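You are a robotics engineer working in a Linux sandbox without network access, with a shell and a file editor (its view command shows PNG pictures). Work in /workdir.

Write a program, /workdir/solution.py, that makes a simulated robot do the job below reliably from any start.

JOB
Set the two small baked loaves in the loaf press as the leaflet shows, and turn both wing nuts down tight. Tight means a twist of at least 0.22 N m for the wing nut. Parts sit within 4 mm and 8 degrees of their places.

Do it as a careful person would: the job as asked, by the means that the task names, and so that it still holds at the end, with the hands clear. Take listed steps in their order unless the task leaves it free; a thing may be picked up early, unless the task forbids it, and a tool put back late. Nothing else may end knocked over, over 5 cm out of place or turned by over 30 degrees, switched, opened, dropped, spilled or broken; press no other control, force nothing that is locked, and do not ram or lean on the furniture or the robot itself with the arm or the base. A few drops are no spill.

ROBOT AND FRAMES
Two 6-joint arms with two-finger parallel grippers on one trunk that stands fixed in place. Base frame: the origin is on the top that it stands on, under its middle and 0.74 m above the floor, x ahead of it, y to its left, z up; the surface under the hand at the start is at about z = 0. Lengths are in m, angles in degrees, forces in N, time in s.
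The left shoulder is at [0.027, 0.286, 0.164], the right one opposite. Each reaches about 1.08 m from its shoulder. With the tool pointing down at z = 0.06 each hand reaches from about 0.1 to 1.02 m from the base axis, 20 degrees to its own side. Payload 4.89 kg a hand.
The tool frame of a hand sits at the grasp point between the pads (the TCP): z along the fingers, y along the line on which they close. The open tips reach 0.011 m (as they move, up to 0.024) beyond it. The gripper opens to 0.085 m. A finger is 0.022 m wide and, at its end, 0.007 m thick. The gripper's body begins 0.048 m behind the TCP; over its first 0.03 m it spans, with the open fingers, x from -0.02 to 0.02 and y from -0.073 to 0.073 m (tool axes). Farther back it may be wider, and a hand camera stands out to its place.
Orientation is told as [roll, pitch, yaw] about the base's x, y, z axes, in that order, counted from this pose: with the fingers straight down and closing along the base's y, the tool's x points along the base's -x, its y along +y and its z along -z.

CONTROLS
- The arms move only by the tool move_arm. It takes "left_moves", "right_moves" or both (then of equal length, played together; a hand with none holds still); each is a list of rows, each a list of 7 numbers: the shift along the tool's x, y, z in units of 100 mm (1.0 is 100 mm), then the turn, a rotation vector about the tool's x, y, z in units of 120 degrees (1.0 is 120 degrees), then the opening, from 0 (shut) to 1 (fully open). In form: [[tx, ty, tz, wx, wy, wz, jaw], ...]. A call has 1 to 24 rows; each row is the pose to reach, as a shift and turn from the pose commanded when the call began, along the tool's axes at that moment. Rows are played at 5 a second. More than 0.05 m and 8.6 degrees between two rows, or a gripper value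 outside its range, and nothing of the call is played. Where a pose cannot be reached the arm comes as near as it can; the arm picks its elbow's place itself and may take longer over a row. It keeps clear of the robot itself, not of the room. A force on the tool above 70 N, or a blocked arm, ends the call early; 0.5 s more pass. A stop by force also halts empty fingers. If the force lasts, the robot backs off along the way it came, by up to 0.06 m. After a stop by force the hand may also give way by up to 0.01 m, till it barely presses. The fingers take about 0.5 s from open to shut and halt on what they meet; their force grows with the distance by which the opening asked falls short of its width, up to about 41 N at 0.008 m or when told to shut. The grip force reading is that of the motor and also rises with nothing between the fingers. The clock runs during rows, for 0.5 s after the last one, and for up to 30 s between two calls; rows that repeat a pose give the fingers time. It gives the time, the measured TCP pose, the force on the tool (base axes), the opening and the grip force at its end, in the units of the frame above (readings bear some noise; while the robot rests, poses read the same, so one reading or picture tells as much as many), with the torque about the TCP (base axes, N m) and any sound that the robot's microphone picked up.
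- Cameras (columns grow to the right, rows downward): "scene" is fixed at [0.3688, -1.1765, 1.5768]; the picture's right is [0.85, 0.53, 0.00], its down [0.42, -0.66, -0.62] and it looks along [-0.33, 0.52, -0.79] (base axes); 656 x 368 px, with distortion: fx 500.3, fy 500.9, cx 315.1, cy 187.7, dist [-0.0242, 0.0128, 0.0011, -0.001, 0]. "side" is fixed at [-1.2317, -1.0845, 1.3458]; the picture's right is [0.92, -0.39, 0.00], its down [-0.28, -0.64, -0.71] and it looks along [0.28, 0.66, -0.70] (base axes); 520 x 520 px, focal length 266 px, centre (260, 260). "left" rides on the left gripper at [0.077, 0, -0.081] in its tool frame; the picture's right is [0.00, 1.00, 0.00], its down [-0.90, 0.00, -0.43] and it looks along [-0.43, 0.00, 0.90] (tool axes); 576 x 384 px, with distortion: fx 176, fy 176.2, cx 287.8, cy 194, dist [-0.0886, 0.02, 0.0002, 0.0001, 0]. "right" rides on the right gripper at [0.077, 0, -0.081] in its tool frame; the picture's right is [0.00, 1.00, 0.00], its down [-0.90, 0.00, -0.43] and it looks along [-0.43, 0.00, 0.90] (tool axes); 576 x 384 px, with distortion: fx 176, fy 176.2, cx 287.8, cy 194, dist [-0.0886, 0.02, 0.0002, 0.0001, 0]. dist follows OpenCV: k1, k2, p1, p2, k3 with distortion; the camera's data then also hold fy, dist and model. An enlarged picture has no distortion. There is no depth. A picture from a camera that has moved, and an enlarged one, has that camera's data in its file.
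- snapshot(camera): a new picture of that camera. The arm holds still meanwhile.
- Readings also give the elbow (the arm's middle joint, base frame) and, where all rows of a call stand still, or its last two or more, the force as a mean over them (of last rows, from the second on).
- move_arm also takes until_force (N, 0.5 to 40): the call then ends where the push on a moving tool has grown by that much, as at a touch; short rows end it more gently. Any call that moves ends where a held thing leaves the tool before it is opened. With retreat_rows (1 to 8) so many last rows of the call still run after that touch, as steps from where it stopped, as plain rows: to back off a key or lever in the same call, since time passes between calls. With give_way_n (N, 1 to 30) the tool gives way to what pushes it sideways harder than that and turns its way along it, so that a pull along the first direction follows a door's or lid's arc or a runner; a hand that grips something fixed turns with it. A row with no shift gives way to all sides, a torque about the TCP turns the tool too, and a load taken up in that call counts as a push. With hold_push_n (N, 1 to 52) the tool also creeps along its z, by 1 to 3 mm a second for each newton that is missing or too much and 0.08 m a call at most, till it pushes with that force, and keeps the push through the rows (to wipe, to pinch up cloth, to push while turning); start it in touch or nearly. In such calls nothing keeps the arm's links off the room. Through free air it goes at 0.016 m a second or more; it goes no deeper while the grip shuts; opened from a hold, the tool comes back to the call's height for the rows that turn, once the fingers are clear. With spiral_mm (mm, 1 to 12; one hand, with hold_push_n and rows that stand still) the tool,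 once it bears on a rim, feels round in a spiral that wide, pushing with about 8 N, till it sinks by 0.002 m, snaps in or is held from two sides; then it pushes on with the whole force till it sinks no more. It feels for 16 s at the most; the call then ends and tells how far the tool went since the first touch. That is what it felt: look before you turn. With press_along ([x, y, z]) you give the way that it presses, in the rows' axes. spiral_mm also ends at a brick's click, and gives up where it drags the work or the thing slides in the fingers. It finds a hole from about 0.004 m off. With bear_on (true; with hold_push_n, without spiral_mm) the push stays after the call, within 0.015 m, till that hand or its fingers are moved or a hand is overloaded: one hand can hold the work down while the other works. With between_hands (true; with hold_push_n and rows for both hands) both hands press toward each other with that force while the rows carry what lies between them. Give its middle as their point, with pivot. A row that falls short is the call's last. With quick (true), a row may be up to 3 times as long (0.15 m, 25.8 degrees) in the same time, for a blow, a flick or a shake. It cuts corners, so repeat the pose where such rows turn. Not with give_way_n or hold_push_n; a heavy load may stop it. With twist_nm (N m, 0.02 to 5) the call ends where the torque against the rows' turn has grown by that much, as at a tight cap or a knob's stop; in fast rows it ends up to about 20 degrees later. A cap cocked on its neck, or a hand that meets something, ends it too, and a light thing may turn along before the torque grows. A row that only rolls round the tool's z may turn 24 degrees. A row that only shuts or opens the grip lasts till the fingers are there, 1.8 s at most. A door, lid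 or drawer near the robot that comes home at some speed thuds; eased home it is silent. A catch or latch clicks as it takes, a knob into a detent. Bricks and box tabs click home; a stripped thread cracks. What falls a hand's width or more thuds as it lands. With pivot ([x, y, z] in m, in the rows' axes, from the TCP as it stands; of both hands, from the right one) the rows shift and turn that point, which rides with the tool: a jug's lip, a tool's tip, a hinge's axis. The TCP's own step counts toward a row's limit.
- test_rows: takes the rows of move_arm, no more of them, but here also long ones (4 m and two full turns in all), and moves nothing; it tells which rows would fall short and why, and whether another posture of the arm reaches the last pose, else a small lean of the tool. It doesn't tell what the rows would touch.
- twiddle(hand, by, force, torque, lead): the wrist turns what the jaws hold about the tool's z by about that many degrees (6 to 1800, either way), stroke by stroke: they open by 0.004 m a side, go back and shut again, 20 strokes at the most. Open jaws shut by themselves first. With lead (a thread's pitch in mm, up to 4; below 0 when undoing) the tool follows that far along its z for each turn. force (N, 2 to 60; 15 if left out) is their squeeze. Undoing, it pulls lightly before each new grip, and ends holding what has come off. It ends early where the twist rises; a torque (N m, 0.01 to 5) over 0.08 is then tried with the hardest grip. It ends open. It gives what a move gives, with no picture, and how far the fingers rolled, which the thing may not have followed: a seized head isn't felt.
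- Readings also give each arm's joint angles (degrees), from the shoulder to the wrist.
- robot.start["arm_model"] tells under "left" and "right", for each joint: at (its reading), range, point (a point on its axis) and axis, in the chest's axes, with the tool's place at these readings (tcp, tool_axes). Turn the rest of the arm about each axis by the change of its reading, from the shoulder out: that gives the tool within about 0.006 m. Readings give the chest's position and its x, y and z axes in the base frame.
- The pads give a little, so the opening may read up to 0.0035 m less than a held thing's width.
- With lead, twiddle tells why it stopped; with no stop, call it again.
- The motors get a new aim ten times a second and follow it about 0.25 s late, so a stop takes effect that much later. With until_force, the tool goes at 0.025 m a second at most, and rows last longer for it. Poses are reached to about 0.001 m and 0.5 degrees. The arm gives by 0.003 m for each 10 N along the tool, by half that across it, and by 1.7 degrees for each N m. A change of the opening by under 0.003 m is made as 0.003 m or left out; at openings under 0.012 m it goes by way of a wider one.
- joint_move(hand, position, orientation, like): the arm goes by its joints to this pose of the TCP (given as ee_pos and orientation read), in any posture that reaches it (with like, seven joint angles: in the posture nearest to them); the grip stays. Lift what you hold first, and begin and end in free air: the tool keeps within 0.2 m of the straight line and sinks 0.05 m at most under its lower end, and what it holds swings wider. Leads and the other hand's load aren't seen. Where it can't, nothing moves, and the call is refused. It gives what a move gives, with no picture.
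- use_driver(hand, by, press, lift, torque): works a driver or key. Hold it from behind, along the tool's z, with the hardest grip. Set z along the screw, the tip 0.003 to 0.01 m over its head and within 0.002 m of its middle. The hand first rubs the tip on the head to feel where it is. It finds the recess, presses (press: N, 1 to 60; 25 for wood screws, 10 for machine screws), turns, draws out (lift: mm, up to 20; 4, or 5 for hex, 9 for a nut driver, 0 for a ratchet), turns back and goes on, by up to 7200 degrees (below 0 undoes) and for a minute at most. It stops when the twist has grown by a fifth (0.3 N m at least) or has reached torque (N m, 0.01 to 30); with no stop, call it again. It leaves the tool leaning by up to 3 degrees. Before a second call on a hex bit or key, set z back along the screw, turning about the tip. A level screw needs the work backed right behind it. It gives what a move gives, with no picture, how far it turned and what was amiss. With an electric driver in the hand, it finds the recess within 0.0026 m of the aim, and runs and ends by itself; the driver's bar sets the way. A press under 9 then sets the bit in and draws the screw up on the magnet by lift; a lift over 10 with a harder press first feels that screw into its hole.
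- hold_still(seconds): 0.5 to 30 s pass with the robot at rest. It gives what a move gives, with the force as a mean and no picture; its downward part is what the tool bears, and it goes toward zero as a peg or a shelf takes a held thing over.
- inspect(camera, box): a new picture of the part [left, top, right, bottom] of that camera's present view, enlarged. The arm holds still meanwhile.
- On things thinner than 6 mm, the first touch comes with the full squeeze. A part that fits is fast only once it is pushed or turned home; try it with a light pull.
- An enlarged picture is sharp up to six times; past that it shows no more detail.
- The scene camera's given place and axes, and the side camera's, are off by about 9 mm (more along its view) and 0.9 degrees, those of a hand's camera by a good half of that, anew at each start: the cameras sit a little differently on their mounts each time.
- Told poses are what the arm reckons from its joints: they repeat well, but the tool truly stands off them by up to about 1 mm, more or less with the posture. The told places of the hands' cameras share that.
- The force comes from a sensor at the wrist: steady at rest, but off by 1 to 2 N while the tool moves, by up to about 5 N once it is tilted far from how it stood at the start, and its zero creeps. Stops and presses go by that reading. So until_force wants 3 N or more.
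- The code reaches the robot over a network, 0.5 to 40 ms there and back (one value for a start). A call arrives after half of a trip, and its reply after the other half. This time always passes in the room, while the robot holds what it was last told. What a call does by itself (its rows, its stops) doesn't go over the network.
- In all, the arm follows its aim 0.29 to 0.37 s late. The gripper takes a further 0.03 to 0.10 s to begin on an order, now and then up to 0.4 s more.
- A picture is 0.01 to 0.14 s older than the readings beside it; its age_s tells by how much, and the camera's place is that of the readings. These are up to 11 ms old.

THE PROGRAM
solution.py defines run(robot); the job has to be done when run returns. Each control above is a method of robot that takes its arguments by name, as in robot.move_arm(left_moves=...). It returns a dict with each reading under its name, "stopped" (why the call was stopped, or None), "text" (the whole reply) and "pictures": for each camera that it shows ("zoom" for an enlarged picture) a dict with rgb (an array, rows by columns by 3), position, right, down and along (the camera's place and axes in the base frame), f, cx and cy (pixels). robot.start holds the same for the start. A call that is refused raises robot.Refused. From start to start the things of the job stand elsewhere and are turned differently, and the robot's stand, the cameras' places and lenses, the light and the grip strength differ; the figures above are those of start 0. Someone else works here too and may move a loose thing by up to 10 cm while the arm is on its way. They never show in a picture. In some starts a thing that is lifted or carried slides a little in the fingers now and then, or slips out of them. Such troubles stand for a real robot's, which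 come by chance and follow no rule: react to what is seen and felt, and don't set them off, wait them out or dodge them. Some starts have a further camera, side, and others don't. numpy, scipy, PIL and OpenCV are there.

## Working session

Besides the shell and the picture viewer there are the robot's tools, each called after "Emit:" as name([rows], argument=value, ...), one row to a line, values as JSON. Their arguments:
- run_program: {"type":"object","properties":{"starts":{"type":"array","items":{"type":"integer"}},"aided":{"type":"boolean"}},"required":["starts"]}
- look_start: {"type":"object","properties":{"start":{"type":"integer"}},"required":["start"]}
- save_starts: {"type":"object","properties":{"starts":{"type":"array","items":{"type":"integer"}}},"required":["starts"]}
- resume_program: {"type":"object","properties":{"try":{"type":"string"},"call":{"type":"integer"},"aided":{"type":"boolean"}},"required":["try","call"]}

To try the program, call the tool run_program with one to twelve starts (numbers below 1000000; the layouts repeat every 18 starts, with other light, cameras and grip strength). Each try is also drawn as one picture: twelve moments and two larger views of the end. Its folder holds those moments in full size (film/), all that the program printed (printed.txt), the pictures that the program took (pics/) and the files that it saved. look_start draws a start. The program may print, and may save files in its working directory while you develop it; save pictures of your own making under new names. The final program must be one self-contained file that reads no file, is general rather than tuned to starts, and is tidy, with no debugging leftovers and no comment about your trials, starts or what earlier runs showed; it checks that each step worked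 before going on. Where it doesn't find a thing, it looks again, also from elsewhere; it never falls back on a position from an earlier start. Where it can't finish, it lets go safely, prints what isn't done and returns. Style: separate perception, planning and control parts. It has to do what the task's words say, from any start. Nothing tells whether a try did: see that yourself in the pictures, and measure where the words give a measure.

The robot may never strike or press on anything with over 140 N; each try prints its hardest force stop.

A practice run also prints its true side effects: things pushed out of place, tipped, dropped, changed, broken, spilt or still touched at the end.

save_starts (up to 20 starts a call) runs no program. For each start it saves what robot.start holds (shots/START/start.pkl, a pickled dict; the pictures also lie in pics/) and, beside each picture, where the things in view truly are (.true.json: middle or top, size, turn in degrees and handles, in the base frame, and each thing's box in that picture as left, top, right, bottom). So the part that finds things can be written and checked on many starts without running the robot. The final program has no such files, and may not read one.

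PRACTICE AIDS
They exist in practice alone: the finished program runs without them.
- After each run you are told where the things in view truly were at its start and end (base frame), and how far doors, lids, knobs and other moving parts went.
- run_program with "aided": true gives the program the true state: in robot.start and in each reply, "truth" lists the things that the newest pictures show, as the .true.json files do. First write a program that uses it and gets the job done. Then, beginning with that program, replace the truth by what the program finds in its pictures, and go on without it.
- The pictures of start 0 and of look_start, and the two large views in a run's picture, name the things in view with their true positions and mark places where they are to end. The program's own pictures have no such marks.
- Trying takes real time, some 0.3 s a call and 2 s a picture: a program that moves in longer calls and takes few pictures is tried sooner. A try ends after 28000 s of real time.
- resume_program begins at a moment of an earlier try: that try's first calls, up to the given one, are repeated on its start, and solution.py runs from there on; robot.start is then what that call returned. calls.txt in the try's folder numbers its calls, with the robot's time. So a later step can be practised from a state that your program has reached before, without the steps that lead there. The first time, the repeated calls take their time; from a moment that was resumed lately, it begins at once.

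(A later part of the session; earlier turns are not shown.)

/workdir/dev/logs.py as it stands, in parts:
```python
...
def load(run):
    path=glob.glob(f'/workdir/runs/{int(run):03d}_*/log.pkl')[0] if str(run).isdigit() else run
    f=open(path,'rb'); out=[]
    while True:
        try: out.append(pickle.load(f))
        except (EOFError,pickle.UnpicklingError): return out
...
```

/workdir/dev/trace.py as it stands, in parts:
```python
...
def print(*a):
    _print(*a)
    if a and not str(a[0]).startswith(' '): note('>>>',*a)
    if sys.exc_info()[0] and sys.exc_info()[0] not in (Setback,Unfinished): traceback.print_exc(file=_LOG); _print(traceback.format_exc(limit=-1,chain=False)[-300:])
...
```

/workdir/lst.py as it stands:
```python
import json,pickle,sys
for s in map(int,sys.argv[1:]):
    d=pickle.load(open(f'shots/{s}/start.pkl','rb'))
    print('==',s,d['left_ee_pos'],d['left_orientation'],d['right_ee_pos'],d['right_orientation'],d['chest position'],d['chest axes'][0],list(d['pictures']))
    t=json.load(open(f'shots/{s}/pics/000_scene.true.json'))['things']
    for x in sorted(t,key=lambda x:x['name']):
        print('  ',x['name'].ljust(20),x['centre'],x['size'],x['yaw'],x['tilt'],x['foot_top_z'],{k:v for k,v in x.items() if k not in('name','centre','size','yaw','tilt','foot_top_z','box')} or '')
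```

Emit:
run_program(starts=[90,91,92,93,94,95,96,97,98,99,100,101], aided=true)

```text
start 90: the program ran to its end; ended at 1307 s after 896 calls; force stops 0; side effects: none; picture: runs/030_start90/film.png
truly, at the start (base frame, m): press base middle [0.202, 0.012, 0.078], turned -99.0 degrees; press bar middle [0.397, 0.045, 0.019], turned -90.0 degrees; press mould middle [0.463, 0.392, 0.038], turned -85.0 degrees; small baked loaf middle [0.38, -0.195, 0.032], turned -87.0 degrees; pressing plate middle [0.461, -0.141, 0.027], turned -105.0 degrees; wooden spacer middle [0.215, 0.211, 0.027], turned 89.0 degrees; black washer middle [0.47, 0.185, 0.022], turned -90.0 degrees; press mould middle [0.401, 0.278, 0.039], turned 159.0 degrees; small baked loaf middle [0.272, -0.256, 0.032], turned 41.0 degrees; pressing plate middle [0.441, -0.301, 0.025], turned -53.0 degrees; wooden spacer middle [0.237, 0.354, 0.027], turned 123.0 degrees; black washer middle [0.47, 0.13, 0.022], turned -90.0 degrees; wing nut middle [0.47, 0.065, 0.023], turned -90.0 degrees; wing nut middle [0.439, 0.044, 0.02], turned -88.0 degrees; loaf press leaflet middle [0.626, 0.037, 0.133], turned -90.0 degrees; green board middle [0.365, 0.045, 0.013], turned -90.0 degrees
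truly, at the end (base frame, m): press base middle [0.248, 0.016, 0.08], turned -90.0 degrees; press bar middle [0.249, 0.017, 0.119], turned 90.0 degrees; press mould middle [0.248, -0.036, 0.057], turned 90.0 degrees; small baked loaf middle [0.249, 0.065, 0.054], turned -89.0 degrees; pressing plate middle [0.248, -0.036, 0.088], turned -91.0 degrees; black washer middle [0.249, 0.141, 0.128], turned -97.0 degrees; press mould middle [0.248, 0.067, 0.057], turned 90.0 degrees; small baked loaf middle [0.249, -0.036, 0.054], turned 88.0 degrees; pressing plate middle [0.249, 0.066, 0.088], turned 90.0 degrees; wooden spacer middle [0.247, -0.036, 0.097], turned 172.0 degrees; black washer middle [0.248, -0.108, 0.128], turned -137.0 degrees; wing nut middle [0.248, 0.141, 0.141], turned -165.0 degrees; wing nut middle [0.248, -0.109, 0.141], turned 82.0 degrees
Setback: a plate is not where it was.
Setback: a wing nut is not between the fingers.
The loaves are in the press, and both wing nuts are tight.

start 91: the program ran to its end; ended at 1811 s after 1732 calls; force stops 0; side effects: none; picture: runs/030_start91/film.png
truly, at the start (base frame, m): press base middle [0.218, 0.041, 0.078], turned -178.0 degrees; press bar middle [0.397, 0.045, 0.019], turned -90.0 degrees; press mould middle [0.49, 0.323, 0.039], turned -78.0 degrees; small baked loaf middle [0.373, -0.275, 0.032], turned -38.0 degrees; pressing plate middle [0.473, -0.11, 0.027], turned -90.0 degrees; wooden spacer middle [0.309, 0.405, 0.015], turned -107.0 degrees; black washer middle [0.47, 0.185, 0.022], turned -90.0 degrees; press mould middle [0.382, 0.362, 0.039], turned 86.0 degrees; small baked loaf middle [0.182, -0.109, 0.02], turned 94.0 degrees; pressing plate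 middle [0.492, -0.262, 0.027], turned 144.0 degrees; wooden spacer middle [0.193, 0.347, 0.015], turned 116.0 degrees; black washer middle [0.47, 0.13, 0.022], turned -90.0 degrees; wing nut middle [0.334, -0.165, 0.021], turned 89.0 degrees; wing nut middle [0.378, -0.175, 0.021], turned 34.0 degrees; loaf press leaflet middle [0.625, 0.045, 0.133], turned -90.0 degrees; green board middle [0.365, 0.045, 0.013], turned -90.0 degrees
truly, at the end (base frame, m): press base middle [0.2, 0.053, 0.078], turned -178.0 degrees; press bar middle [0.397, 0.045, 0.019], turned -90.0 degrees; press mould middle [0.49, 0.323, 0.039], turned -78.0 degrees; small baked loaf middle [0.373, -0.275, 0.032], turned -38.0 degrees; pressing plate middle [0.473, -0.11, 0.027], turned -90.0 degrees; wooden spacer middle [0.309, 0.405, 0.015], turned -107.0 degrees; black washer middle [0.47, 0.185, 0.022], turned -90.0 degrees; press mould middle [0.382, 0.362, 0.039], turned 86.0 degrees; small baked loaf middle [0.182, -0.109, 0.02], turned 94.0 degrees; pressing plate middle [0.492, -0.262, 0.027], turned 144.0 degrees; wooden spacer middle [0.193, 0.347, 0.015], turned 116.0 degrees; black washer middle [0.47, 0.13, 0.022], turned -90.0 degrees; wing nut middle [0.334, -0.163, 0.02], turned 89.0 degrees; wing nut middle [0.381, -0.174, 0.02], turned 34.0 degrees
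Setback: a base is not between the fingers.
Setback: a base is not between the fingers.
Setback: a base is not between the fingers.
Setback: a base is not between the fingers.
Setback: a base is not between the fingers.
Setback: a base is not between the fingers.
Setback: a base is not between the fingers.
Setback: a base is not between the fingers.
Setback: a base is not between the fingers.
Setback: a base is not between the fingers.
Setback: a base is not between the fingers.
Setback: a base is not between the fingers.
Setback: a base is not between the fingers.
Setback: a base is not between the fingers.
Setback: a base is not between the fingers.
Setback: a base is not between the fingers.
Setback: a base is not between the fingers.
Setback: a base is not between the fingers.
Setback: a base is not between the fingers.
Setback: a base is not between the fingers.
Setback: a base is not between the fingers.
Setback: a base is not between the fingers.
Setback: a base is not between the fingers.
Setback: a base is not between the fingers.
Not done, because it has been tried too often: setting the base level, the moulds, the loaves, the pressing plates, the spacers, the bar, the washers, the wing nuts, running the wing nuts down, tightening the wing nuts.

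start 92: the program ran to its end; ended at 1385 s after 975 calls; force stops 0; side effects: none; picture: runs/030_start92/film.png
truly, at the start (base frame, m): press base middle [0.245, 0.095, 0.08], turned -90.0 degrees; press bar middle [0.347, 0.095, 0.019], turned -90.0 degrees; press mould middle [0.415, 0.34, 0.039], turned -92.0 degrees; small baked loaf middle [0.33, -0.268, 0.027], turned 136.0 degrees; pressing plate middle [0.423, -0.06, 0.027], turned -90.0 degrees; wooden spacer middle [0.256, 0.296, 0.027], turned -90.0 degrees; black washer middle [0.42, 0.235, 0.022], turned -90.0 degrees; press mould middle [0.32, 0.34, 0.039], turned -88.0 degrees; small baked loaf middle [0.131, -0.025, 0.02], turned 85.0 degrees; pressing plate middle [0.457, -0.204, 0.027], turned 70.0 degrees; wooden spacer middle [0.161, 0.299, 0.027], turned -81.0 degrees; black washer middle [0.42, 0.18, 0.022], turned -90.0 degrees; wing nut middle [0.346, -0.089, 0.021], turned 97.0 degrees; wing nut middle [0.418, 0.08, 0.021], turned -35.0 degrees; loaf press leaflet middle [0.575, 0.095, 0.133], turned -90.0 degrees; green board middle [0.315, 0.095, 0.013], turned -90.0 degrees
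truly, at the end (base frame, m): press base middle [0.244, 0.091, 0.08], turned -89.0 degrees; press bar middle [0.245, 0.09, 0.119], turned -89.0 degrees; press mould middle [0.245, 0.039, 0.057], turned 91.0 degrees; small baked loaf middle [0.243, 0.038, 0.054], turned 93.0 degrees; pressing plate middle [0.244, 0.143, 0.088], turned -89.0 degrees; wooden spacer middle [0.244, 0.143, 0.097], turned -142.0 degrees; black washer middle [0.242, 0.215, 0.128], turned -99.0 degrees; press mould middle [0.243, 0.143, 0.057], turned 91.0 degrees; small baked loaf middle [0.245, 0.143, 0.054], turned 91.0 degrees; pressing plate middle [0.244, 0.039, 0.088], turned 91.0 degrees; wooden spacer middle [0.244, 0.039, 0.097], turned -15.0 degrees; black washer middle [0.247, -0.034, 0.128], turned -121.0 degrees; wing nut middle [0.242, 0.216, 0.141], turned -154.0 degrees; wing nut middle [0.246, -0.034, 0.141], turned 180.0 degrees
Setback: a loaf is not between the fingers.
Setback: a wing nut is not yet tight.
Setback: a wing nut is not yet tight.
The loaves are in the press, and both wing nuts are tight.

start 93: the program ran to its end; ended at 807 s after 365 calls; force stops 0; side effects: none; picture: runs/030_start93/film.png
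truly, at the start (base frame, m): press base middle [0.192, 0.018, 0.077], turned -80.0 degrees; press bar middle [0.397, 0.045, 0.019], turned -90.0 degrees; press mould middle [0.477, 0.372, 0.039], turned -2.0 degrees; small baked loaf middle [0.38, -0.195, 0.032], turned -87.0 degrees; pressing plate middle [0.473, -0.11, 0.027], turned -90.0 degrees; wooden spacer middle [0.192, 0.235, 0.015], turned -66.0 degrees; black washer middle [0.47, 0.185, 0.022], turned -90.0 degrees; press mould middle [0.425, 0.281, 0.039], turned 15.0 degrees; small baked loaf middle [0.198, -0.184, 0.029], turned -158.0 degrees; pressing plate middle [0.453, -0.309, 0.024], turned -117.0 degrees; wooden spacer middle [0.18, 0.354, 0.015], turned -85.0 degrees; black washer middle [0.47, 0.13, 0.022], turned -90.0 degrees; wing nut middle [0.449, 0.063, 0.021], turned 104.0 degrees; wing nut middle [0.493, -0.038, 0.021], turned 137.0 degrees; loaf press leaflet middle [0.625, 0.045, 0.133], turned -90.0 degrees; green board middle [0.365, 0.045, 0.013], turned -90.0 degrees
truly, at the end (base frame, m): press base middle [0.25, 0.037, 0.08], turned -90.0 degrees; press bar middle [0.397, 0.045, 0.019], turned -90.0 degrees; press mould middle [0.25, 0.088, 0.057], turned -91.0 degrees; small baked loaf middle [0.25, -0.015, 0.054], turned -90.0 degrees; pressing plate middle [0.473, -0.11, 0.027], turned -90.0 degrees; wooden spacer middle [0.192, 0.235, 0.015], turned -66.0 degrees; black washer middle [0.47, 0.185, 0.022], turned -90.0 degrees; press mould middle [0.25, -0.016, 0.057], turned -90.0 degrees; small baked loaf middle [0.193, -0.183, 0.028], turned -157.0 degrees; pressing plate middle [0.453, -0.309, 0.024], turned -117.0 degrees; wooden spacer middle [0.18, 0.354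, 0.015], turned -85.0 degrees; black washer middle [0.47, 0.13, 0.022], turned -90.0 degrees; wing nut middle [0.448, 0.065, 0.02], turned 104.0 degrees; wing nut middle [0.491, -0.036, 0.02], turned 137.0 degrees; green board middle [0.365, 0.045, 0.013], turned -90.0 degrees
Setback: a loaf is not between the fingers.
Setback: the right hand finds no free way.
Setback: a loaf had to be put down where it was.
Setback: the right hand finds no free way.
Setback: the right hand finds no free way.
Setback: the right hand finds no free way.
Setback: the right hand finds no free way.
Setback: the right hand finds no free way.
Setback: the right hand finds no free way.
Setback: the right hand finds no free way.
Setback: the right hand finds no free way.
Setback: the right hand finds no free way.
Setback: the right hand finds no free way.
Setback: the right hand finds no free way.
Setback: the right hand finds no free way.
Setback: the right hand finds no free way.
Setback: the right hand finds no free way.
Setback: the right hand finds no free way.
Setback: the right hand finds no free way.
Setback: the right hand finds no free way.
Setback: the right hand finds no free way.
Setback: the right hand finds no free way.
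Setback: the right hand finds no free way.
Not done, because it has been tried too often: the loaves, the pressing plates, the spacers, the bar, the washers, the wing nuts, running the wing nuts down, tightening the wing nuts.
While clearing the hands: the right hand finds no free way.

start 94: the program ran to its end; ended at 1303 s after 914 calls; force stops 0; side effects: none; picture: runs/030_start94/film.png
truly, at the start (base frame, m): press base middle [0.252, -0.033, 0.08], turned -101.0 degrees; press bar middle [0.397, -0.005, 0.019], turned -90.0 degrees; press mould middle [0.503, 0.307, 0.039], turned 170.0 degrees; small baked loaf middle [0.498, -0.287, 0.032], turned -166.0 degrees; pressing plate middle [0.47, -0.085, 0.027], turned 71.0 degrees; wooden spacer middle [0.25, 0.31, 0.027], turned 110.0 degrees; black washer middle [0.47, 0.135, 0.022], turned -90.0 degrees; press mould middle [0.365, 0.267, 0.039], turned 85.0 degrees; small baked loaf middle [0.213, -0.288, 0.032], turned -72.0 degrees; pressing plate middle [0.4, -0.351, 0.026], turned 73.0 degrees; wooden spacer middle [0.192, 0.304, 0.02], turned 141.0 degrees; black washer middle [0.47, 0.08, 0.022], turned -90.0 degrees; wing nut middle [0.321, 0.161, 0.02], turned 43.0 degrees; wing nut middle [0.36, -0.042, 0.02], turned 90.0 degrees; loaf press leaflet middle [0.625, -0.005, 0.133], turned -90.0 degrees; green board middle [0.365, -0.005, 0.013], turned -90.0 degrees
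truly, at the end (base frame, m): press base middle [0.252, -0.035, 0.08], turned -101.0 degrees; press bar middle [0.252, -0.036, 0.119], turned -101.0 degrees; press mould middle [0.262, 0.016, 0.057], turned 79.0 degrees; small baked loaf middle [0.241, -0.086, 0.054], turned -101.0 degrees; pressing plate middle [0.242, -0.087, 0.088], turned 80.0 degrees; wooden spacer middle [0.262, 0.014, 0.097], turned 125.0 degrees; black washer middle [0.276, 0.087, 0.128], turned -119.0 degrees; press mould middle [0.242, -0.086, 0.057], turned -101.0 degrees; small baked loaf middle [0.263, 0.016, 0.054], turned -101.0 degrees; pressing plate middle [0.262, 0.014, 0.088], turned -101.0 degrees; black washer middle [0.229, -0.158, 0.128], turned -88.0 degrees; wing nut middle [0.277, 0.087, 0.141], turned 3.0 degrees; wing nut middle [0.228, -0.158, 0.141], turned -92.0 degrees
Setback: a spacer is not where it was.
Setback: a spacer is not seen in its place.
The loaves are in the press, and both wing nuts are tight.

start 95: the program ran to its end; ended at 1361 s after 988 calls; force stops 0; side effects: none; picture: runs/030_start95/film.png
truly, at the start (base frame, m): press base middle [0.236, 0.091, 0.08], turned -90.0 degrees; press bar middle [0.338, 0.092, 0.019], turned -90.0 degrees; press mould middle [0.478, 0.376, 0.035], turned -82.0 degrees; small baked loaf middle [0.316, -0.205, 0.032], turned 128.0 degrees; pressing plate middle [0.415, -0.063, 0.027], turned -90.0 degrees; wooden spacer middle [0.176, 0.465, 0.015], turned 7.0 degrees; black washer middle [0.411, 0.232, 0.022], turned -90.0 degrees; press mould middle [0.307, 0.41, 0.039], turned 47.0 degrees; small baked loaf middle [0.197, -0.159, 0.032], turned 127.0 degrees; pressing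 plate middle [0.47, -0.21, 0.025], turned 147.0 degrees; wooden spacer middle [0.133, 0.308, 0.015], turned 10.0 degrees; black washer middle [0.411, 0.177, 0.022], turned -90.0 degrees; wing nut middle [0.411, 0.112, 0.023], turned -90.0 degrees; wing nut middle [0.329, -0.084, 0.021], turned -65.0 degrees; loaf press leaflet middle [0.575, 0.095, 0.133], turned -90.0 degrees
truly, at the end (base frame, m): press base middle [0.234, 0.09, 0.08], turned -90.0 degrees; press bar middle [0.234, 0.089, 0.119], turned -90.0 degrees; press mould middle [0.235, 0.038, 0.057], turned 90.0 degrees; pressing plate middle [0.234, 0.141, 0.089], turned -89.0 degrees; wooden spacer middle [0.234, 0.141, 0.097], turned -67.0 degrees; black washer middle [0.233, 0.215, 0.128], turned -97.0 degrees; press mould middle [0.233, 0.141, 0.057], turned -90.0 degrees; small baked loaf middle [0.235, 0.141, 0.054], turned -90.0 degrees; pressing plate middle [0.235, 0.038, 0.088], turned -91.0 degrees; black washer middle [0.235, -0.035, 0.128], turned -127.0 degrees; wing nut middle [0.234, 0.215, 0.141], turned -149.0 degrees; wing nut middle [0.234, -0.035, 0.141], turned -92.0 degrees
Setback: a mould is not between the fingers.
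Setback: a wing nut is not yet tight.
The loaves are in the press, and both wing nuts are tight.

start 96: the program ran to its end; ended at 1245 s after 856 calls; force stops 0; side effects: none; picture: runs/030_start96/film.png
truly, at the start (base frame, m): press base middle [0.295, 0.045, 0.08], turned -90.0 degrees; press bar middle [0.397, 0.045, 0.019], turned -90.0 degrees; press mould middle [0.47, 0.332, 0.039], turned 147.0 degrees; small baked loaf middle [0.38, -0.195, 0.032], turned -87.0 degrees; pressing plate middle [0.473, -0.11, 0.027], turned -90.0 degrees; wooden spacer middle [0.191, 0.239, 0.02], turned 174.0 degrees; black washer middle [0.47, 0.185, 0.022], turned -90.0 degrees; press mould middle [0.34, 0.332, 0.039], turned 142.0 degrees; small baked loaf middle [0.241, -0.162, 0.032], turned -149.0 degrees; pressing plate middle [0.541, -0.252, 0.023], turned -40.0 degrees; wooden spacer middle [0.172, 0.323, 0.015], turned -92.0 degrees; black washer middle [0.47, 0.13, 0.022], turned -90.0 degrees; wing nut middle [0.458, 0.045, 0.02], turned 28.0 degrees; wing nut middle [0.336, 0.244, 0.02], turned 164.0 degrees; loaf press leaflet middle [0.625, 0.045, 0.133], turned -90.0 degrees; green board middle [0.365, 0.045, 0.013], turned -90.0 degrees
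truly, at the end (base frame, m): press base middle [0.293, 0.044, 0.08], turned -90.0 degrees; press bar middle [0.293, 0.043, 0.119], turned -90.0 degrees; press mould middle [0.293, 0.096, 0.057], turned 90.0 degrees; small baked loaf middle [0.294, 0.098, 0.054], turned 95.0 degrees; pressing plate middle [0.294, 0.095, 0.088], turned -90.0 degrees; wooden spacer middle [0.292, -0.008, 0.097], turned -165.0 degrees; black washer middle [0.293, 0.168, 0.128], turned -106.0 degrees; press mould middle [0.293, -0.009, 0.057], turned 89.0 degrees; small baked loaf middle [0.291, -0.008, 0.054], turned 89.0 degrees; pressing plate middle [0.292, -0.009, 0.089], turned 89.0 degrees; wooden spacer middle [0.293, 0.095, 0.097], turned -38.0 degrees; black washer middle [0.293, -0.081, 0.128], turned -120.0 degrees; wing nut middle [0.293, -0.081, 0.141], turned -90.0 degrees; wing nut middle [0.293, 0.169, 0.141], turned -162.0 degrees
Setback: a spacer is not where it was.
The loaves are in the press, and both wing nuts are tight.

start 97: the program ran to its end; ended at 1105 s after 785 calls; force stops 0; side effects: none; picture: runs/030_start97/film.png
truly, at the start (base frame, m): press base middle [0.195, -0.005, 0.08], turned -90.0 degrees; press bar middle [0.297, -0.005, 0.019], turned -90.0 degrees; press mould middle [0.406, 0.327, 0.039], turned 90.0 degrees; small baked loaf middle [0.35, -0.326, 0.032], turned 64.0 degrees; pressing plate middle [0.373, -0.16, 0.027], turned -90.0 degrees; wooden spacer middle [0.152, 0.334, 0.027], turned -136.0 degrees; black washer middle [0.37, 0.135, 0.022], turned -90.0 degrees; press mould middle [0.258, 0.228, 0.039], turned -66.0 degrees; small baked loaf middle [0.145, -0.243, 0.032], turned 137.0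 degrees; pressing plate middle [0.462, -0.289, 0.021], turned -144.0 degrees; wooden spacer middle [0.093, 0.092, 0.02], turned -85.0 degrees; black washer middle [0.37, 0.08, 0.022], turned -90.0 degrees; wing nut middle [0.37, 0.015, 0.023], turned -90.0 degrees; wing nut middle [0.37, -0.061, 0.023], turned -90.0 degrees; loaf press leaflet middle [0.525, -0.005, 0.133], turned -90.0 degrees; green board middle [0.265, -0.005, 0.013], turned -90.0 degrees
truly, at the end (base frame, m): press base middle [0.193, -0.005, 0.08], turned -90.0 degrees; press bar middle [0.193, -0.005, 0.119], turned -90.0 degrees; press mould middle [0.193, 0.047, 0.057], turned -90.0 degrees; small baked loaf middle [0.192, 0.047, 0.054], turned 90.0 degrees; pressing plate middle [0.195, 0.045, 0.089], turned -90.0 degrees; wooden spacer middle [0.193, -0.056, 0.097], turned -128.0 degrees; black washer middle [0.193, 0.12, 0.128], turned -112.0 degrees; press mould middle [0.193, -0.057, 0.057], turned -90.0 degrees; small baked loaf middle [0.194, -0.056, 0.054], turned 91.0 degrees; pressing plate middle [0.194, -0.056, 0.088], turned -90.0 degrees; wooden spacer middle [0.194, 0.045, 0.097], turned 23.0 degrees; black washer middle [0.193, -0.13, 0.128], turned -113.0 degrees; wing nut middle [0.192, 0.12, 0.141], turned -171.0 degrees; wing nut middle [0.193, -0.13, 0.141], turned -74.0 degrees
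Setback: a spacer is not where it was.
The loaves are in the press, and both wing nuts are tight.

start 98: the program ran to its end; ended at 1553 s after 1034 calls; force stops 0; side effects: none; picture: runs/030_start98/film.png
truly, at the start (base frame, m): press base middle [0.187, -0.057, 0.077], turned -113.0 degrees; press bar middle [0.397, -0.055, 0.019], turned -90.0 degrees; press mould middle [0.483, 0.228, 0.039], turned 90.0 degrees; small baked loaf middle [0.38, -0.295, 0.032], turned -87.0 degrees; pressing plate middle [0.473, -0.21, 0.027], turned -90.0 degrees; wooden spacer middle [0.178, 0.294, 0.015], turned 53.0 degrees; black washer middle [0.47, 0.085, 0.022], turned -90.0 degrees; press mould middle [0.37, 0.19, 0.039], turned -88.0 degrees; small baked loaf middle [0.25, -0.368, 0.032], turned 66.0 degrees; pressing plate middle [0.497, -0.363, 0.027], turned 52.0 degrees; wooden spacer middle [0.242, 0.209, 0.027], turned 123.0 degrees; black washer middle [0.47, 0.03, 0.022], turned -90.0 degrees; wing nut middle [0.47, -0.035, 0.023], turned -90.0 degrees; wing nut middle [0.473, -0.093, 0.021], turned 82.0 degrees; loaf press leaflet middle [0.625, -0.055, 0.133], turned -90.0 degrees; green board middle [0.365, -0.055, 0.013], turned -90.0 degrees
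truly, at the end (base frame, m): press base middle [0.248, -0.053, 0.08], turned -90.0 degrees; press bar middle [0.249, -0.054, 0.119], turned -90.0 degrees; press mould middle [0.248, -0.002, 0.057], turned 90.0 degrees; small baked loaf middle [0.247, -0.003, 0.054], turned 90.0 degrees; pressing plate middle [0.248, -0.003, 0.088], turned -90.0 degrees; wooden spacer middle [0.249, -0.103, 0.097], turned 98.0 degrees; black washer middle [0.248, 0.071, 0.128], turned -112.0 degrees; press mould middle [0.249, -0.105, 0.057], turned -89.0 degrees; small baked loaf middle [0.249, -0.104, 0.054], turned 90.0 degrees; pressing plate middle [0.249, -0.104, 0.088], turned 91.0 degrees; wooden spacer middle [0.249, -0.004, 0.097], turned 105.0 degrees; black washer middle [0.249, -0.178, 0.128], turned -98.0 degrees; wing nut middle [0.249, -0.178, 0.141], turned -90.0 degrees; wing nut middle [0.247, 0.072, 0.141], turned -65.0 degrees
Setback: a mould is not where it was.
Setback: a mould is not between the fingers.
Setback: a mould is not where it was.
The loaves are in the press, and both wing nuts are tight.

start 99: the program ran to its end; ended at 1274 s after 873 calls; force stops 0; side effects: none; picture: runs/030_start99/film.png
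truly, at the start (base frame, m): press base middle [0.295, 0.045, 0.08], turned -90.0 degrees; press bar middle [0.397, 0.045, 0.019], turned -90.0 degrees; press mould middle [0.466, 0.357, 0.039], turned 66.0 degrees; small baked loaf middle [0.399, -0.228, 0.032], turned 80.0 degrees; pressing plate middle [0.47, -0.093, 0.027], turned 84.0 degrees; wooden spacer middle [0.218, 0.373, 0.027], turned 93.0 degrees; black washer middle [0.47, 0.185, 0.022], turned -90.0 degrees; press mould middle [0.339, 0.34, 0.039], turned -143.0 degrees; small baked loaf middle [0.18, -0.071, 0.02], turned 83.0 degrees; pressing plate middle [0.526, -0.253, 0.025], turned 13.0 degrees; wooden spacer middle [0.168, 0.274, 0.015], turned -102.0 degrees; black washer middle [0.47, 0.13, 0.022], turned -90.0 degrees; wing nut middle [0.47, 0.065, 0.023], turned -90.0 degrees; wing nut middle [0.464, 0.009, 0.021], turned 85.0 degrees; loaf press leaflet middle [0.629, 0.036, 0.133], turned -90.0 degrees; green board middle [0.365, 0.045, 0.013], turned -90.0 degrees
truly, at the end (base frame, m): press base middle [0.295, 0.042, 0.08], turned -90.0 degrees; press bar middle [0.295, 0.042, 0.119], turned -90.0 degrees; press mould middle [0.295, 0.093, 0.057], turned -90.0 degrees; small baked loaf middle [0.296, -0.01, 0.054], turned 89.0 degrees; pressing plate middle [0.297, -0.011, 0.089], turned 90.0 degrees; wooden spacer middle [0.296, 0.091, 0.097], turned -151.0 degrees; black washer middle [0.294, 0.166, 0.128], turned -105.0 degrees; press mould middle [0.295, -0.011, 0.057], turned 91.0 degrees; small baked loaf middle [0.293, 0.091, 0.054], turned -88.0 degrees; pressing plate middle [0.296, 0.091, 0.088], turned 90.0 degrees; black washer middle [0.296, -0.083, 0.128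], turned -121.0 degrees; wing nut middle [0.294, 0.167, 0.141], turned -157.0 degrees; wing nut middle [0.296, -0.083, 0.141], turned -178.0 degrees
Setback: a bar is not between the fingers.
The loaves are in the press, and both wing nuts are tight.

start 100: the program ran to its end; ended at 1185 s after 797 calls; force stops 0; side effects: none; picture: runs/030_start100/film.png
truly, at the start (base frame, m): press base middle [0.295, 0.045, 0.08], turned -90.0 degrees; press bar middle [0.397, 0.045, 0.019], turned -90.0 degrees; press mould middle [0.505, 0.373, 0.039], turned 114.0 degrees; small baked loaf middle [0.373, -0.257, 0.032], turned 84.0 degrees; pressing plate middle [0.473, -0.11, 0.027], turned -90.0 degrees; wooden spacer middle [0.212, 0.367, 0.027], turned 84.0 degrees; black washer middle [0.47, 0.185, 0.022], turned -90.0 degrees; press mould middle [0.366, 0.316, 0.039], turned -139.0 degrees; small baked loaf middle [0.214, -0.165, 0.032], turned -63.0 degrees; pressing plate middle [0.498, -0.246, 0.027], turned -128.0 degrees; wooden spacer middle [0.233, 0.308, 0.027], turned 159.0 degrees; black washer middle [0.47, 0.13, 0.022], turned -90.0 degrees; wing nut middle [0.459, 0.047, 0.021], turned 163.0 degrees; wing nut middle [0.454, -0.011, 0.021], turned -168.0 degrees; loaf press leaflet middle [0.625, 0.045, 0.133], turned -90.0 degrees; green board middle [0.365, 0.045, 0.013], turned -90.0 degrees
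truly, at the end (base frame, m): press base middle [0.294, 0.044, 0.08], turned -90.0 degrees; press bar middle [0.294, 0.044, 0.119], turned -90.0 degrees; press mould middle [0.294, 0.096, 0.057], turned 90.0 degrees; small baked loaf middle [0.295, -0.009, 0.054], turned -91.0 degrees; pressing plate middle [0.294, 0.095, 0.089], turned -91.0 degrees; wooden spacer middle [0.295, -0.009, 0.097], turned -169.0 degrees; black washer middle [0.294, 0.169, 0.128], turned -105.0 degrees; press mould middle [0.294, -0.009, 0.057], turned 90.0 degrees; small baked loaf middle [0.293, 0.094, 0.054], turned 87.0 degrees; pressing plate middle [0.294, -0.009, 0.089], turned -90.0 degrees; wooden spacer middle [0.294, 0.094, 0.097], turned -180.0 degrees; black washer middle [0.294, -0.08, 0.128], turned -118.0 degrees; wing nut middle [0.294, 0.169, 0.141], turned -158.0 degrees; wing nut middle [0.294, -0.081, 0.141], turned -169.0 degrees
The loaves are in the press, and both wing nuts are tight.

start 101: the program ran to its end; ended at 1292 s after 837 calls; force stops 0; side effects: none; picture: runs/030_start101/film.png
truly, at the start (base frame, m): press base middle [0.245, 0.095, 0.08], turned -90.0 degrees; press bar middle [0.347, 0.095, 0.019], turned -90.0 degrees; press mould middle [0.426, 0.385, 0.039], turned -143.0 degrees; small baked loaf middle [0.334, -0.179, 0.032], turned 59.0 degrees; pressing plate middle [0.423, -0.06, 0.027], turned -90.0 degrees; wooden spacer middle [0.192, 0.277, 0.027], turned -43.0 degrees; black washer middle [0.42, 0.235, 0.022], turned -90.0 degrees; press mould middle [0.301, 0.377, 0.039], turned -71.0 degrees; small baked loaf middle [0.246, -0.111, 0.032], turned 74.0 degrees; pressing plate middle [0.454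, -0.199, 0.027], turned 104.0 degrees; wooden spacer middle [0.187, 0.382, 0.027], turned -30.0 degrees; black washer middle [0.42, 0.18, 0.022], turned -90.0 degrees; wing nut middle [0.405, 0.015, 0.021], turned 30.0 degrees; wing nut middle [0.358, 0.286, 0.021], turned -114.0 degrees; loaf press leaflet middle [0.578, 0.101, 0.133], turned -89.0 degrees; green board middle [0.315, 0.095, 0.013], turned -90.0 degrees
truly, at the end (base frame, m): press base middle [0.243, 0.093, 0.08], turned -90.0 degrees; press bar middle [0.243, 0.093, 0.119], turned -90.0 degrees; press mould middle [0.244, 0.144, 0.057], turned 90.0 degrees; small baked loaf middle [0.245, 0.039, 0.054], turned 90.0 degrees; pressing plate middle [0.244, 0.143, 0.088], turned -90.0 degrees; wooden spacer middle [0.244, 0.143, 0.097], turned -55.0 degrees; black washer middle [0.242, 0.218, 0.128], turned -104.0 degrees; press mould middle [0.243, 0.041, 0.057], turned 91.0 degrees; small baked loaf middle [0.245, 0.145, 0.054], turned 90.0 degrees; pressing plate middle [0.244, 0.041, 0.089], turned -89.0 degrees; wooden spacer middle [0.244, 0.042, 0.097], turned -84.0 degrees; black washer middle [0.244, -0.031, 0.128], turned -112.0 degrees; wing nut middle [0.243, -0.032, 0.141], turned 104.0 degrees; wing nut middle [0.242, 0.218, 0.141], turned -136.0 degrees
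Setback: a wing nut is not where it was.
The loaves are in the press, and both wing nuts are tight.
```

```bash
cd /workdir && head -40 runs/030_start91/notes.txt | cut -c1-200; echo; grep -l "PICK base" runs/02*/notes.txt | while read f; do echo $f; grep -A5 "PICK base" $f | grep -E "PICK|held|feel" | head -3| cut -c1-160; done
```

```text
   77 #80 SURVEYED [] [array([ 0.5, -4.1, -3.2]), array([-2.7, -1.4,  1.9])]
  113 #84 PICK base left [217.7  41.3  78.2] cost 0.0+0.1+0.1 tilt 1/0 STAGE
  119 #88   fit refit base 0.60 seen0.64 d [ 0.  -0.8  0.6  0.2  0.1 -0. ] err[-0.2 -0.7  0.9] yaw-0.2 tilt1.1/1
  123 #90   feel False left [ 0.1 -0.   0.5] dF [-0.3  0.1 -0.1]
  124 #92   fit refit base 0.65 seen0.44 d [ 0.6 -0.2  0.7  0.   0.1  0. ] err[ 0.5 -0.9  1.6] yaw-0.2 tilt1.0/1
  124 #92   fit refit base 0.62 seen0.54 d [-0.3  0.1  0.  -0.   0.2  0. ] err[ 0.4 -0.8  1.6] yaw-0.2 tilt0.8/1
  130 #97 >>> Setback: a base is not between the fingers.
  133 #100 SEARCH base [218.5  40.4  98.5]
  149 #119   fit misses bar 0.88 seen1.00 d [ 0.1  0.  -0.5 -0.  -0.2  0.2] err[ 0.2  0.2 -0.2] yaw0.0 tilt0.6/0
  149 #119   fit misses mould 0.65 seen0.59 d [-1.5 -0.2 -0.4 -0.4  0.5  0.3] err[ 0.2  0.3 -0.5] yaw0.4 tilt0.4/0
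  149 #119   fit misses plate 0.53 seen0.85 d [ 0.5 -0.1 -0.3 -0.  -0.1  0. ] err[ 0.6 -0.2 -0.6] yaw0.1 tilt0.1/0
  149 #119   fit misses loaf 0.69 seen0.82 d [-0.2 -1.2 -0.2  0.1  0.  -0.8] err[ 0.2 -0.9 -0.8] yaw0.1 tilt0.1/0
  149 #119   fit misses washer 0.63 seen1.00 d [-0.9 -0.4 -0.1 -0.   0.  -0. ] err[-0.5 -0.1 -0. ] yaw0.0 tilt0.0/0
  149 #119   fit misses washer 0.66 seen1.00 d [-0.2  0.1 -0.  -0.   0.  -0. ] err[ 0.   0.1 -0.5] yaw0.0 tilt0.0/0
  149 #119   fit misses wing nut 0.56 seen1.00 d [  2.2   1.8  -0.5 -10.5  10.1   0. ] err[0.5 0.2 0.5] yaw0.5 tilt89.2/90
  149 #119   fit misses wing nut 0.66 seen1.00 d [ -0.3   3.1  -0.  -13.6  -0.3   2. ] err[-0.2  0.6  0.9] yaw1.8 tilt88.5/90
  149 #119   EXAMINE [217.5  41.9  79.3] err[ 0.5 -0.1  1.3] yaw-0.4 tilt0.9/1
  168 #143   fit misses bar 0.86 seen1.00 d [ 0.1 -0.1 -0.5 -0.1 -0.2  0.1] err[ 0.2  0.1 -0.2] yaw-0.0 tilt0.6/0
  168 #143   fit misses loaf 0.55 seen1.00 d [-0.1  0.1 -0.1  0.2 -0.2 -1. ] err[ 0.2  0.3 -0.7] yaw-0.1 tilt0.1/0
  168 #143   found [217.5  41.5  78.8] err[ 0.5 -0.5  0.8] yaw-0.3 tilt1.0/1
  185 #148 PICK base left [217.5  41.5  78.8] cost 0.0+0.1+0.1 tilt 1/0 STAGE
  190 #152   fit refit base 0.61 seen0.64 d [ 0.1 -0.2  0.4  0.1 -0.1 -0.1] err[ 0.4 -0.7  1.2] yaw-0.4 tilt1.1/1
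  195 #154   feel False left [-0.2 -0.6  0.3] dF [0.4 0.1 0.4]
  196 #156   fit refit base 0.66 seen0.44 d [ 0.3 -0.3  0.4  0.   0.   0. ] err[ 0.8 -1.   1.6] yaw-0.4 tilt1.0/1
  196 #156   fit refit base 0.63 seen0.54 d [-0.2  0.1 -0.  -0.   0.1  0. ] err[ 0.7 -0.8  1.6] yaw-0.4 tilt0.9/1
  206 #161 >>> Setback: a base is not between the fingers.
  210 #164 SEARCH base [217.   40.8  98.3]
  226 #183   fit misses bar 0.88 seen1.00 d [-0.1 -0.2 -0.4  0.  -0.2  0.2] err[ 0.1 -0.1 -0.1] yaw0.0 tilt0.6/0
  226 #183   fit misses mould 0.64 seen0.60 d [-1.5 -0.3 -0.5 -0.4  0.4  0.1] err[ 0.3  0.1 -0.6] yaw0.1 tilt0.4/0
  226 #183   fit misses plate 0.52 seen0.82 d [ 0.5 -0.4 -0.4  0.1 -0.2  0.4] err[ 0.6 -0.5 -0.6] yaw0.5 tilt0.2/0
  226 #183   fit misses loaf 0.67 seen0.81 d [-0.2 -1.3 -0.1  0.1  0.  -0.8] err[ 0.1 -1.1 -0.7] yaw0.1 tilt0.1/0
  226 #183   fit misses washer 0.64 seen1.00 d [-1.  -0.7 -0.1 -0.   0.  -0. ] err[-0.6 -0.3  0. ] yaw0.0 tilt0.1/0
  226 #183   fit misses washer 0.64 seen1.00 d [-0.4 -0.2 -0.  -0.   0.  -0. ] err[-0.1 -0.1 -0.5] yaw0.0 tilt0.0/0
  226 #183   fit misses wing nut 0.59 seen1.00 d [  1.8   1.7  -0.4 -10.1  10.1   1. ] err[0.2 0.2 0.5] yaw1.6 tilt89.6/90
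  226 #183   fit misses wing nut 0.66 seen1.00 d [ -0.5   2.7  -0.  -13.3   0.2   2.5] err[-0.4  0.3  0.9] yaw2.3 tilt89.0/90
  226 #183   EXAMINE [216.8  42.5  79.3] err[-0.2  0.5  1.3] yaw0.5 tilt0.9/1
  244 #207   fit misses bar 0.84 seen1.00 d [ 0.1 -0.1 -0.5 -0.  -0.2  0.1] err[ 0.3  0.  -0.3] yaw-0.0 tilt0.5/0
  244 #207   fit misses loaf 0.55 seen1.00 d [-0.2  0.  -0.2  0.2 -0.2 -1.1] err[ 0.1  0.2 -0.8] yaw-0.2 tilt0.1/0
  244 #207   found [217.   42.3  78.8] err[-0.   0.3  0.8] yaw0.5 tilt0.9/1
  260 #212 PICK base left [217.   42.3  78.8] cost 0.0+0.1+0.1 tilt 1/0 STAGE

runs/027_start54/notes.txt
  112 #84 PICK base left [202.   11.9  77.8] cost 0.0+0.2+0.2 tilt 10/0 STAGE
  122 #90   feel False left [0.2 0.4 0.1] dF [-0.4 -1.  -0.4]
runs/027_start57/notes.txt
  111 #84 PICK base left [192.2  18.   77.2] cost 0.0+0.2+0.1 tilt 9/0 STAGE
  120 #90   feel False left [ 0.1 -0.1 -0.7] dF [ 0.3  0.6 -0.5]
runs/027_start62/notes.txt
   76 #81 PICK base right [187.6 -57.4  78.2] cost 0.0+0.2+0.1 tilt 6/0 STAGE
  116 #87   feel False left [-0.1 -0.2  0.2] dF [ 0.5 -0.7 -0.3]
runs/027_start66/notes.txt
   74 #81 PICK base right [192.1 -23.9  78. ] cost 0.0+0.2+0.2 tilt 8/0 STAGE
  113 #87   feel False left [-0.  -0.4  0.4] dF [-0.5  0.1  0.3]
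  134 #117 PICK base right [229.8 -24.2  81. ] cost 0.0+0.2+0.2 tilt 0/0 STAGE
runs/027_start69/notes.txt
  111 #84 PICK base left [181.1  26.2  76.6] cost 0.0+0.2+0.2 tilt 5/0 STAGE
  120 #90   feel False left [-0.   0.4 -0.1] dF [ 0.3 -0.1 -0.6]
runs/027_start70/notes.txt
  111 #84 PICK base left [225.   45.5  80.1] cost 0.0+0.1+0.1 tilt 0/0 STAGE
  120 #90   feel False left [ 0.1 -0.  -0.2] dF [0.5 0.1 0.2]
runs/029_start87/notes.txt
  186 #137 PICK base left [180.8  25.6  75.2] cost 0.0+0.2+0.2 tilt 5/0 STAGE
  198 #143   feel False left [-0.1 -0.2  0. ] dF [-0.1 -0.1  0.2]
  205 #150   held gap 66.1 N 43.3 F [  0.7  -0.3 -14.8]
runs/029_start88/notes.txt
  112 #84 PICK base left [225.2  46.3  80.6] cost 0.0+0.1+0.1 tilt 0/0 STAGE
  122 #90   feel False left [-0.  -0.9  0.2] dF [0.  0.1 0.1]
  129 #97   held gap 66.1 N 31.5 F [ -0.2   0.1 -14.5]
```

```bash
cd /workdir && grep -n "PICK loaf" runs/030_start93/notes.txt; awk '/PICK loaf/{c++} c>=2' runs/030_start93/notes.txt | head -70 | cut -c1-220
```

```text
50:  239 #201 PICK loaf right [ 379.6 -194.6   30.8] cost 0.0+0.6+1.0 tilt 30/29 
68:  271 #236 PICK loaf right [ 197.2 -183.6   28.4] cost 4.0+0.1+0.2 tilt 5/15 STAGE
82:  335 #298 PICK loaf right [ 196.6 -183.2   27.8] cost 0.0+0.9+1.1 tilt 35/30 
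  271 #236 PICK loaf right [ 197.2 -183.6   28.4] cost 4.0+0.1+0.2 tilt 5/15 STAGE
  291 #240   fit refit loaf 0.78 seen1.00 d [ 0.4  0.5 -0.6 -0.7  1.3  2.5] err[ 0.   0.8 -1. ] yaw-0.2 tilt17.9/15
  295 #242   feel False left [-0.3  0.4  0.3] dF [1.  0.2 0.3]
  296 #244   fit refit loaf 0.81 seen1.00 d [-0.4 -0.6 -0.4 -2.5  4.3 -0.2] err[ 1.  1. -1.] yaw-0.2 tilt13.3/15
  296 #244   fit refit loaf 0.75 seen1.00 d [-0.2 -0.4 -0.1 -0.7  0.4 -0.1] err[ 1.   0.9 -1.1] yaw-0.2 tilt12.9/15
  299 #247   likeness 0.90
  301 #250   likeness 0.53
  301 #250   held gap 42.8 N 0.0 F [-0.5  0.5  0.4]
  306 #254   likeness 0.00
  306 #254 >>> Setback: a loaf is not between the fingers.
  309 #257 SEARCH loaf [ 288.5 -254.4   56.4]
  318 #273   fit misses plate 0.68 seen1.00 d [ 0.3 -0.3  0.5  0.7  0.9  0.2] err[ 0.1 -0.1 -0.4] yaw0.1 tilt11.8/12
  318 #273   EXAMINE [ 196.2 -183.6   28.5] err[-0.8  0.4 -0.5] yaw-1.6 tilt18.2/15
  335 #297   found [ 196.6 -183.2   27.8] err[-0.4  0.8 -1.2] yaw-0.3 tilt13.4/15
  335 #298 PICK loaf right [ 196.6 -183.2   27.8] cost 0.0+0.9+1.1 tilt 35/30 
  342 #302   fit refit loaf 0.62 seen1.00 d [-0.2 -0.8 -0.5 -2.   0.   0.5] err[-0.6  0.6 -1.7] yaw0.7 tilt13.1/15
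  347 #304   feel False left [-0.6  0.2  0.5] dF [-1.1 -0.6  0.4]
  348 #306   fit refit loaf 0.79 seen1.00 d [ 0.8 -1.7  0.1 -3.4 -2.4 -1.9] err[-0.5  0.2 -1.8] yaw-0.3 tilt15.7/15
  348 #306   fit refit loaf 0.65 seen1.00 d [ 0.4 -0.1 -0.3 -0.3 -0.5 -0. ] err[-0.3  0.3 -2.2] yaw-0.3 tilt16.3/15
  350 #309   likeness 0.95
  352 #311   likeness 0.97
  352 #311   held gap 74.7 N 1.1 F [-2.6  1.3 -1.7]
  352 #312   likeness 0.97
  352 #312 >>> Setback: the right hand finds no free way.
  355 #315   likeness 0.96
  355 #315 UNLOAD
  368 #316   feel False left [ 0.3 -0.3 -0.1] dF [-0.8 -0.3  0.3]
  368 #317   likeness 0.97
  369 #318 >>> Setback: a loaf had to be put down where it was.
  372 #321 REFRESH
  372 #321 >>> Setback: the right hand finds no free way.
  376 #324 SEARCH loaf [ 197. -184.   31.]
  376 #324 REFRESH
  376 #324 >>> Setback: the right hand finds no free way.
  409 #327 SEARCH loaf [ 197. -184.   31.]
  409 #327 REFRESH
  409 #327 >>> Setback: the right hand finds no free way.
  442 #330 REFRESH
  442 #330 >>> Setback: the right hand finds no free way.
  444 #332 SEARCH loaf [ 197. -184.   31.]
  444 #332 REFRESH
  444 #332 >>> Setback: the right hand finds no free way.
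  476 #334 SEARCH loaf [ 197. -184.   31.]
  476 #334 REFRESH
  476 #334 >>> Setback: the right hand finds no free way.
  508 #336 REFRESH
  508 #336 >>> Setback: the right hand finds no free way.
  510 #338 SEARCH loaf [ 197. -184.   31.]
  510 #338 REFRESH
  510 #338 >>> Setback: the right hand finds no free way.
  542 #340 SEARCH loaf [ 197. -184.   31.]
  542 #340 REFRESH
  542 #340 >>> Setback: the right hand finds no free way.
  574 #342 REFRESH
  574 #342 >>> Setback: the right hand finds no free way.
  576 #344 SEARCH loaf [ 197. -184.   31.]
  576 #344 REFRESH
  576 #344 >>> Setback: the right hand finds no free way.
  608 #346 SEARCH loaf [ 197. -184.   31.]
  608 #346 REFRESH
  608 #346 >>> Setback: the right hand finds no free way.
  640 #348 REFRESH
  640 #348 >>> Setback: the right hand finds no free way.
  642 #350 SEARCH loaf [ 197. -184.   31.]
  642 #350 REFRESH
  642 #350 >>> Setback: the right hand finds no free way.
  674 #352 SEARCH loaf [ 197. -184.   31.]
  674 #352 REFRESH
  674 #352 >>> Setback: the right hand finds no free way.
  706 #354 REFRESH
```

```bash
cd /workdir && cat dev/logs.py; python3 - <<'EOF'
import sys; sys.path.insert(0,'dev')
from logs import load
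L=load('runs/030_start91/log.pkl')
for i in range(88,100):
    e=L[i]; r=e['reply']
    if 'left_ee_pos' in r: print(i,e['name'],{k:(v if 'moves' not in k else [round(x,3) for x in v[-1]]) for k,v in e['kw'].items()},r['left_ee_pos'],r['left_orientation'],r['left_finger_gap'],r['left_grip_force'],r['left_contact_force'],r['stopped'])
    else: print(i,e['name'])
EOF
ls runs | grep -E "start(19|55|73|37|1)$"; python3 lst.py 1 | head -20; python3 dev/pics.py 030_start91 86-91
```

```text
import pickle,cv2,numpy as np,glob
def load(run):
    path=glob.glob(f'/workdir/runs/{int(run):03d}_*/log.pkl')[0] if str(run).isdigit() else run
    f=open(path,'rb'); out=[]
    while True:
        try: out.append(pickle.load(f))
        except (EOFError,pickle.UnpicklingError): return out
def pic(e,cam='zoom'):
    p=dict(e['reply']['pictures'][cam]); p['rgb']=cv2.imdecode(np.frombuffer(p['png'],np.uint8),1); return p
def sheet(ims,out,cols=3,size=(576,384),labels=None):
    from PIL import Image
    w,h=size; M=np.zeros((h*((len(ims)+cols-1)//cols),w*cols,3),np.uint8)
    for k,i in enumerate(ims):
        s=min(w/i.shape[1],h/i.shape[0]); i=cv2.resize(i,(int(i.shape[1]*s),int(i.shape[0]*s)),interpolation=cv2.INTER_AREA if s<1 else cv2.INTER_CUBIC)
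        if labels: cv2.putText(i,str(labels[k]),(3,13),0,0.45,(255,255,0),1,cv2.LINE_AA)
        M[(k//cols)*h:(k//cols)*h+i.shape[0],(k%cols)*w:(k%cols)*w+i.shape[1]]=i
    Image.fromarray(M).save(out)
88 move_arm {'left_moves': [0.001, -0.008, 0.093, -0.001, -0.0, 0.001, 0.941]} [0.2183, 0.0412, 0.107] [0.0, -1.0, 2.0] 0.0805 0.3 [0.5, 0.0, 0.3] None
89 move_arm {'left_moves': [0.011, -0.002, 0.585, 0.0, 0.0, 0.0, 0.941], 'until_force': 6} [0.2185, 0.0404, 0.0482] [0.0, -1.0, 2.0] 0.0805 0.1 [0.2, 0.1, 0.2] None
90 hold_still {'seconds': 0.5} [0.2184, 0.0404, 0.0482] [0.0, -1.0, 2.0] 0.0805 0.0 [0.0, 0.0, 0.6] None
91 inspect
92 move_arm {'left_moves': [-0.005, -0.001, 0.01, -0.001, 0.002, 0.0, 0.941]} [0.2183, 0.0405, 0.0471] [0.0, -1.0, 2.0] 0.0805 0.1 [0.2, 0.2, 0.1] None
93 move_arm {'left_moves': [0.0, 0.0, 0.0, 0.0, 0.0, 0.0, 0.8]} [0.2183, 0.0405, 0.0471] [0.0, -1.0, 1.5] 0.0685 0.1 [0.3, 0.7, 0.4] None
94 move_arm {'left_moves': [0.0, 0.0, 0.0, 0.0, 0.0, 0.0, 0.741]} [0.2183, 0.0409, 0.0471] [0.0, -1.0, 1.6] 0.066 5.1 [0.1, 2.5, 0.7] None
95 move_arm {'left_moves': [0.0, 0.0, 0.0, 0.0, 0.0, 0.0, 0.0]} [0.2184, 0.0409, 0.0471] [0.1, -0.8, 1.7] 0.066 19.3 [-0.2, 1.1, 0.7] None
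96 move_arm {'left_moves': [-0.003, 0.0, -0.2, 0.0, 0.0, 0.0, 0.0]} [0.219, 0.0404, 0.0659] [0.0, -0.8, 1.6] 0.0 11.3 [0.1, 0.2, -0.8] stopped in row 4 (left hand): the held thing left the tool; the commanded pose is now the measured one
97 move_arm {'left_moves': [0.0, 0.0, 0.0, 0.0, 0.0, 0.0, 0.141]} [0.2189, 0.0405, 0.0661] [0.0, -0.8, 1.6] 0.012 0.1 [0.2, 0.4, -0.7] None
98 move_arm {'left_moves': [-0.006, 0.0, -0.45, 0.0, 0.0, 0.0, 0.141]} [0.2187, 0.0406, 0.111] [0.0, -0.8, 1.6] 0.012 0.0 [-0.3, 0.4, 0.0] None
99 hold_still {'seconds': 0.5} [0.2187, 0.0406, 0.1108] [0.0, -0.8, 1.6] 0.012 0.1 [-0.2, 0.4, 0.0] None
008_start19
010_start1
011_start1
012_start1
017_start55
023_start55
026_start55
== 1 [0.5471, 0.1248, 0.2731] [0.0, 0.0, 0.0] [0.6283, -0.4202, 0.338] [0.0, 0.0, 0.0] [0.0001, 0.0, 0.1639] [1.0, 0.0, 0.0] ['scene', 'right', 'left', 'side']
   black washer         [0.47, 0.185, 0.022] [0.024, 0.024, 0.004] -90.0 0 [0.02, 0.024] 
   black washer         [0.47, 0.13, 0.022] [0.024, 0.024, 0.004] -90.0 0 [0.02, 0.024] 
   green board          [0.365, 0.045, 0.013] [0.68, 0.31, 0.025] -90.0 0 [0.0, 0.025] 
   loaf press leaflet   [0.625, 0.045, 0.133] [0.42, 0.193, 0.265] -90.0 0 [0.0, 0.265] 
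   press bar            [0.397, 0.045, 0.019] [0.284, 0.032, 0.014] -90.0 0 [0.012, 0.026] 
   press base           [0.218, 0.041, 0.078] [0.29, 0.1, 0.137] -178.0 1 [0.008, 0.149] 
   press mould          [0.49, 0.323, 0.039] [0.092, 0.058, 0.054] -78.0 0 [0.012, 0.066] 
   press mould          [0.382, 0.362, 0.039] [0.092, 0.058, 0.054] 86.0 0 [0.012, 0.066] 
   pressing plate       [0.473, -0.11, 0.027] [0.083, 0.049, 0.029] -90.0 0 [0.012, 0.041] 
   pressing plate       [0.492, -0.262, 0.027] [0.083, 0.049, 0.029] 144.0 0 [0.012, 0.041] 
   small baked loaf     [0.373, -0.275, 0.032] [0.082, 0.048, 0.04] -38.0 0 [0.012, 0.052] 
   small baked loaf     [0.182, -0.109, 0.02] [0.082, 0.048, 0.04] 94.0 0 [0.0, 0.04] 
   wing nut             [0.334, -0.165, 0.021] [0.042, 0.017, 0.021] 89.0 90 [0.012, 0.029] 
   wing nut             [0.378, -0.175, 0.021] [0.042, 0.017, 0.021] 34.0 90 [0.012, 0.029] 
   wooden spacer        [0.309, 0.405, 0.015] [0.032, 0.032, 0.03] -107.0 0 [0.0, 0.03] 
   wooden spacer        [0.193, 0.347, 0.015] [0.032, 0.032, 0.03] 116.0 0 [0.0, 0.03] 
```

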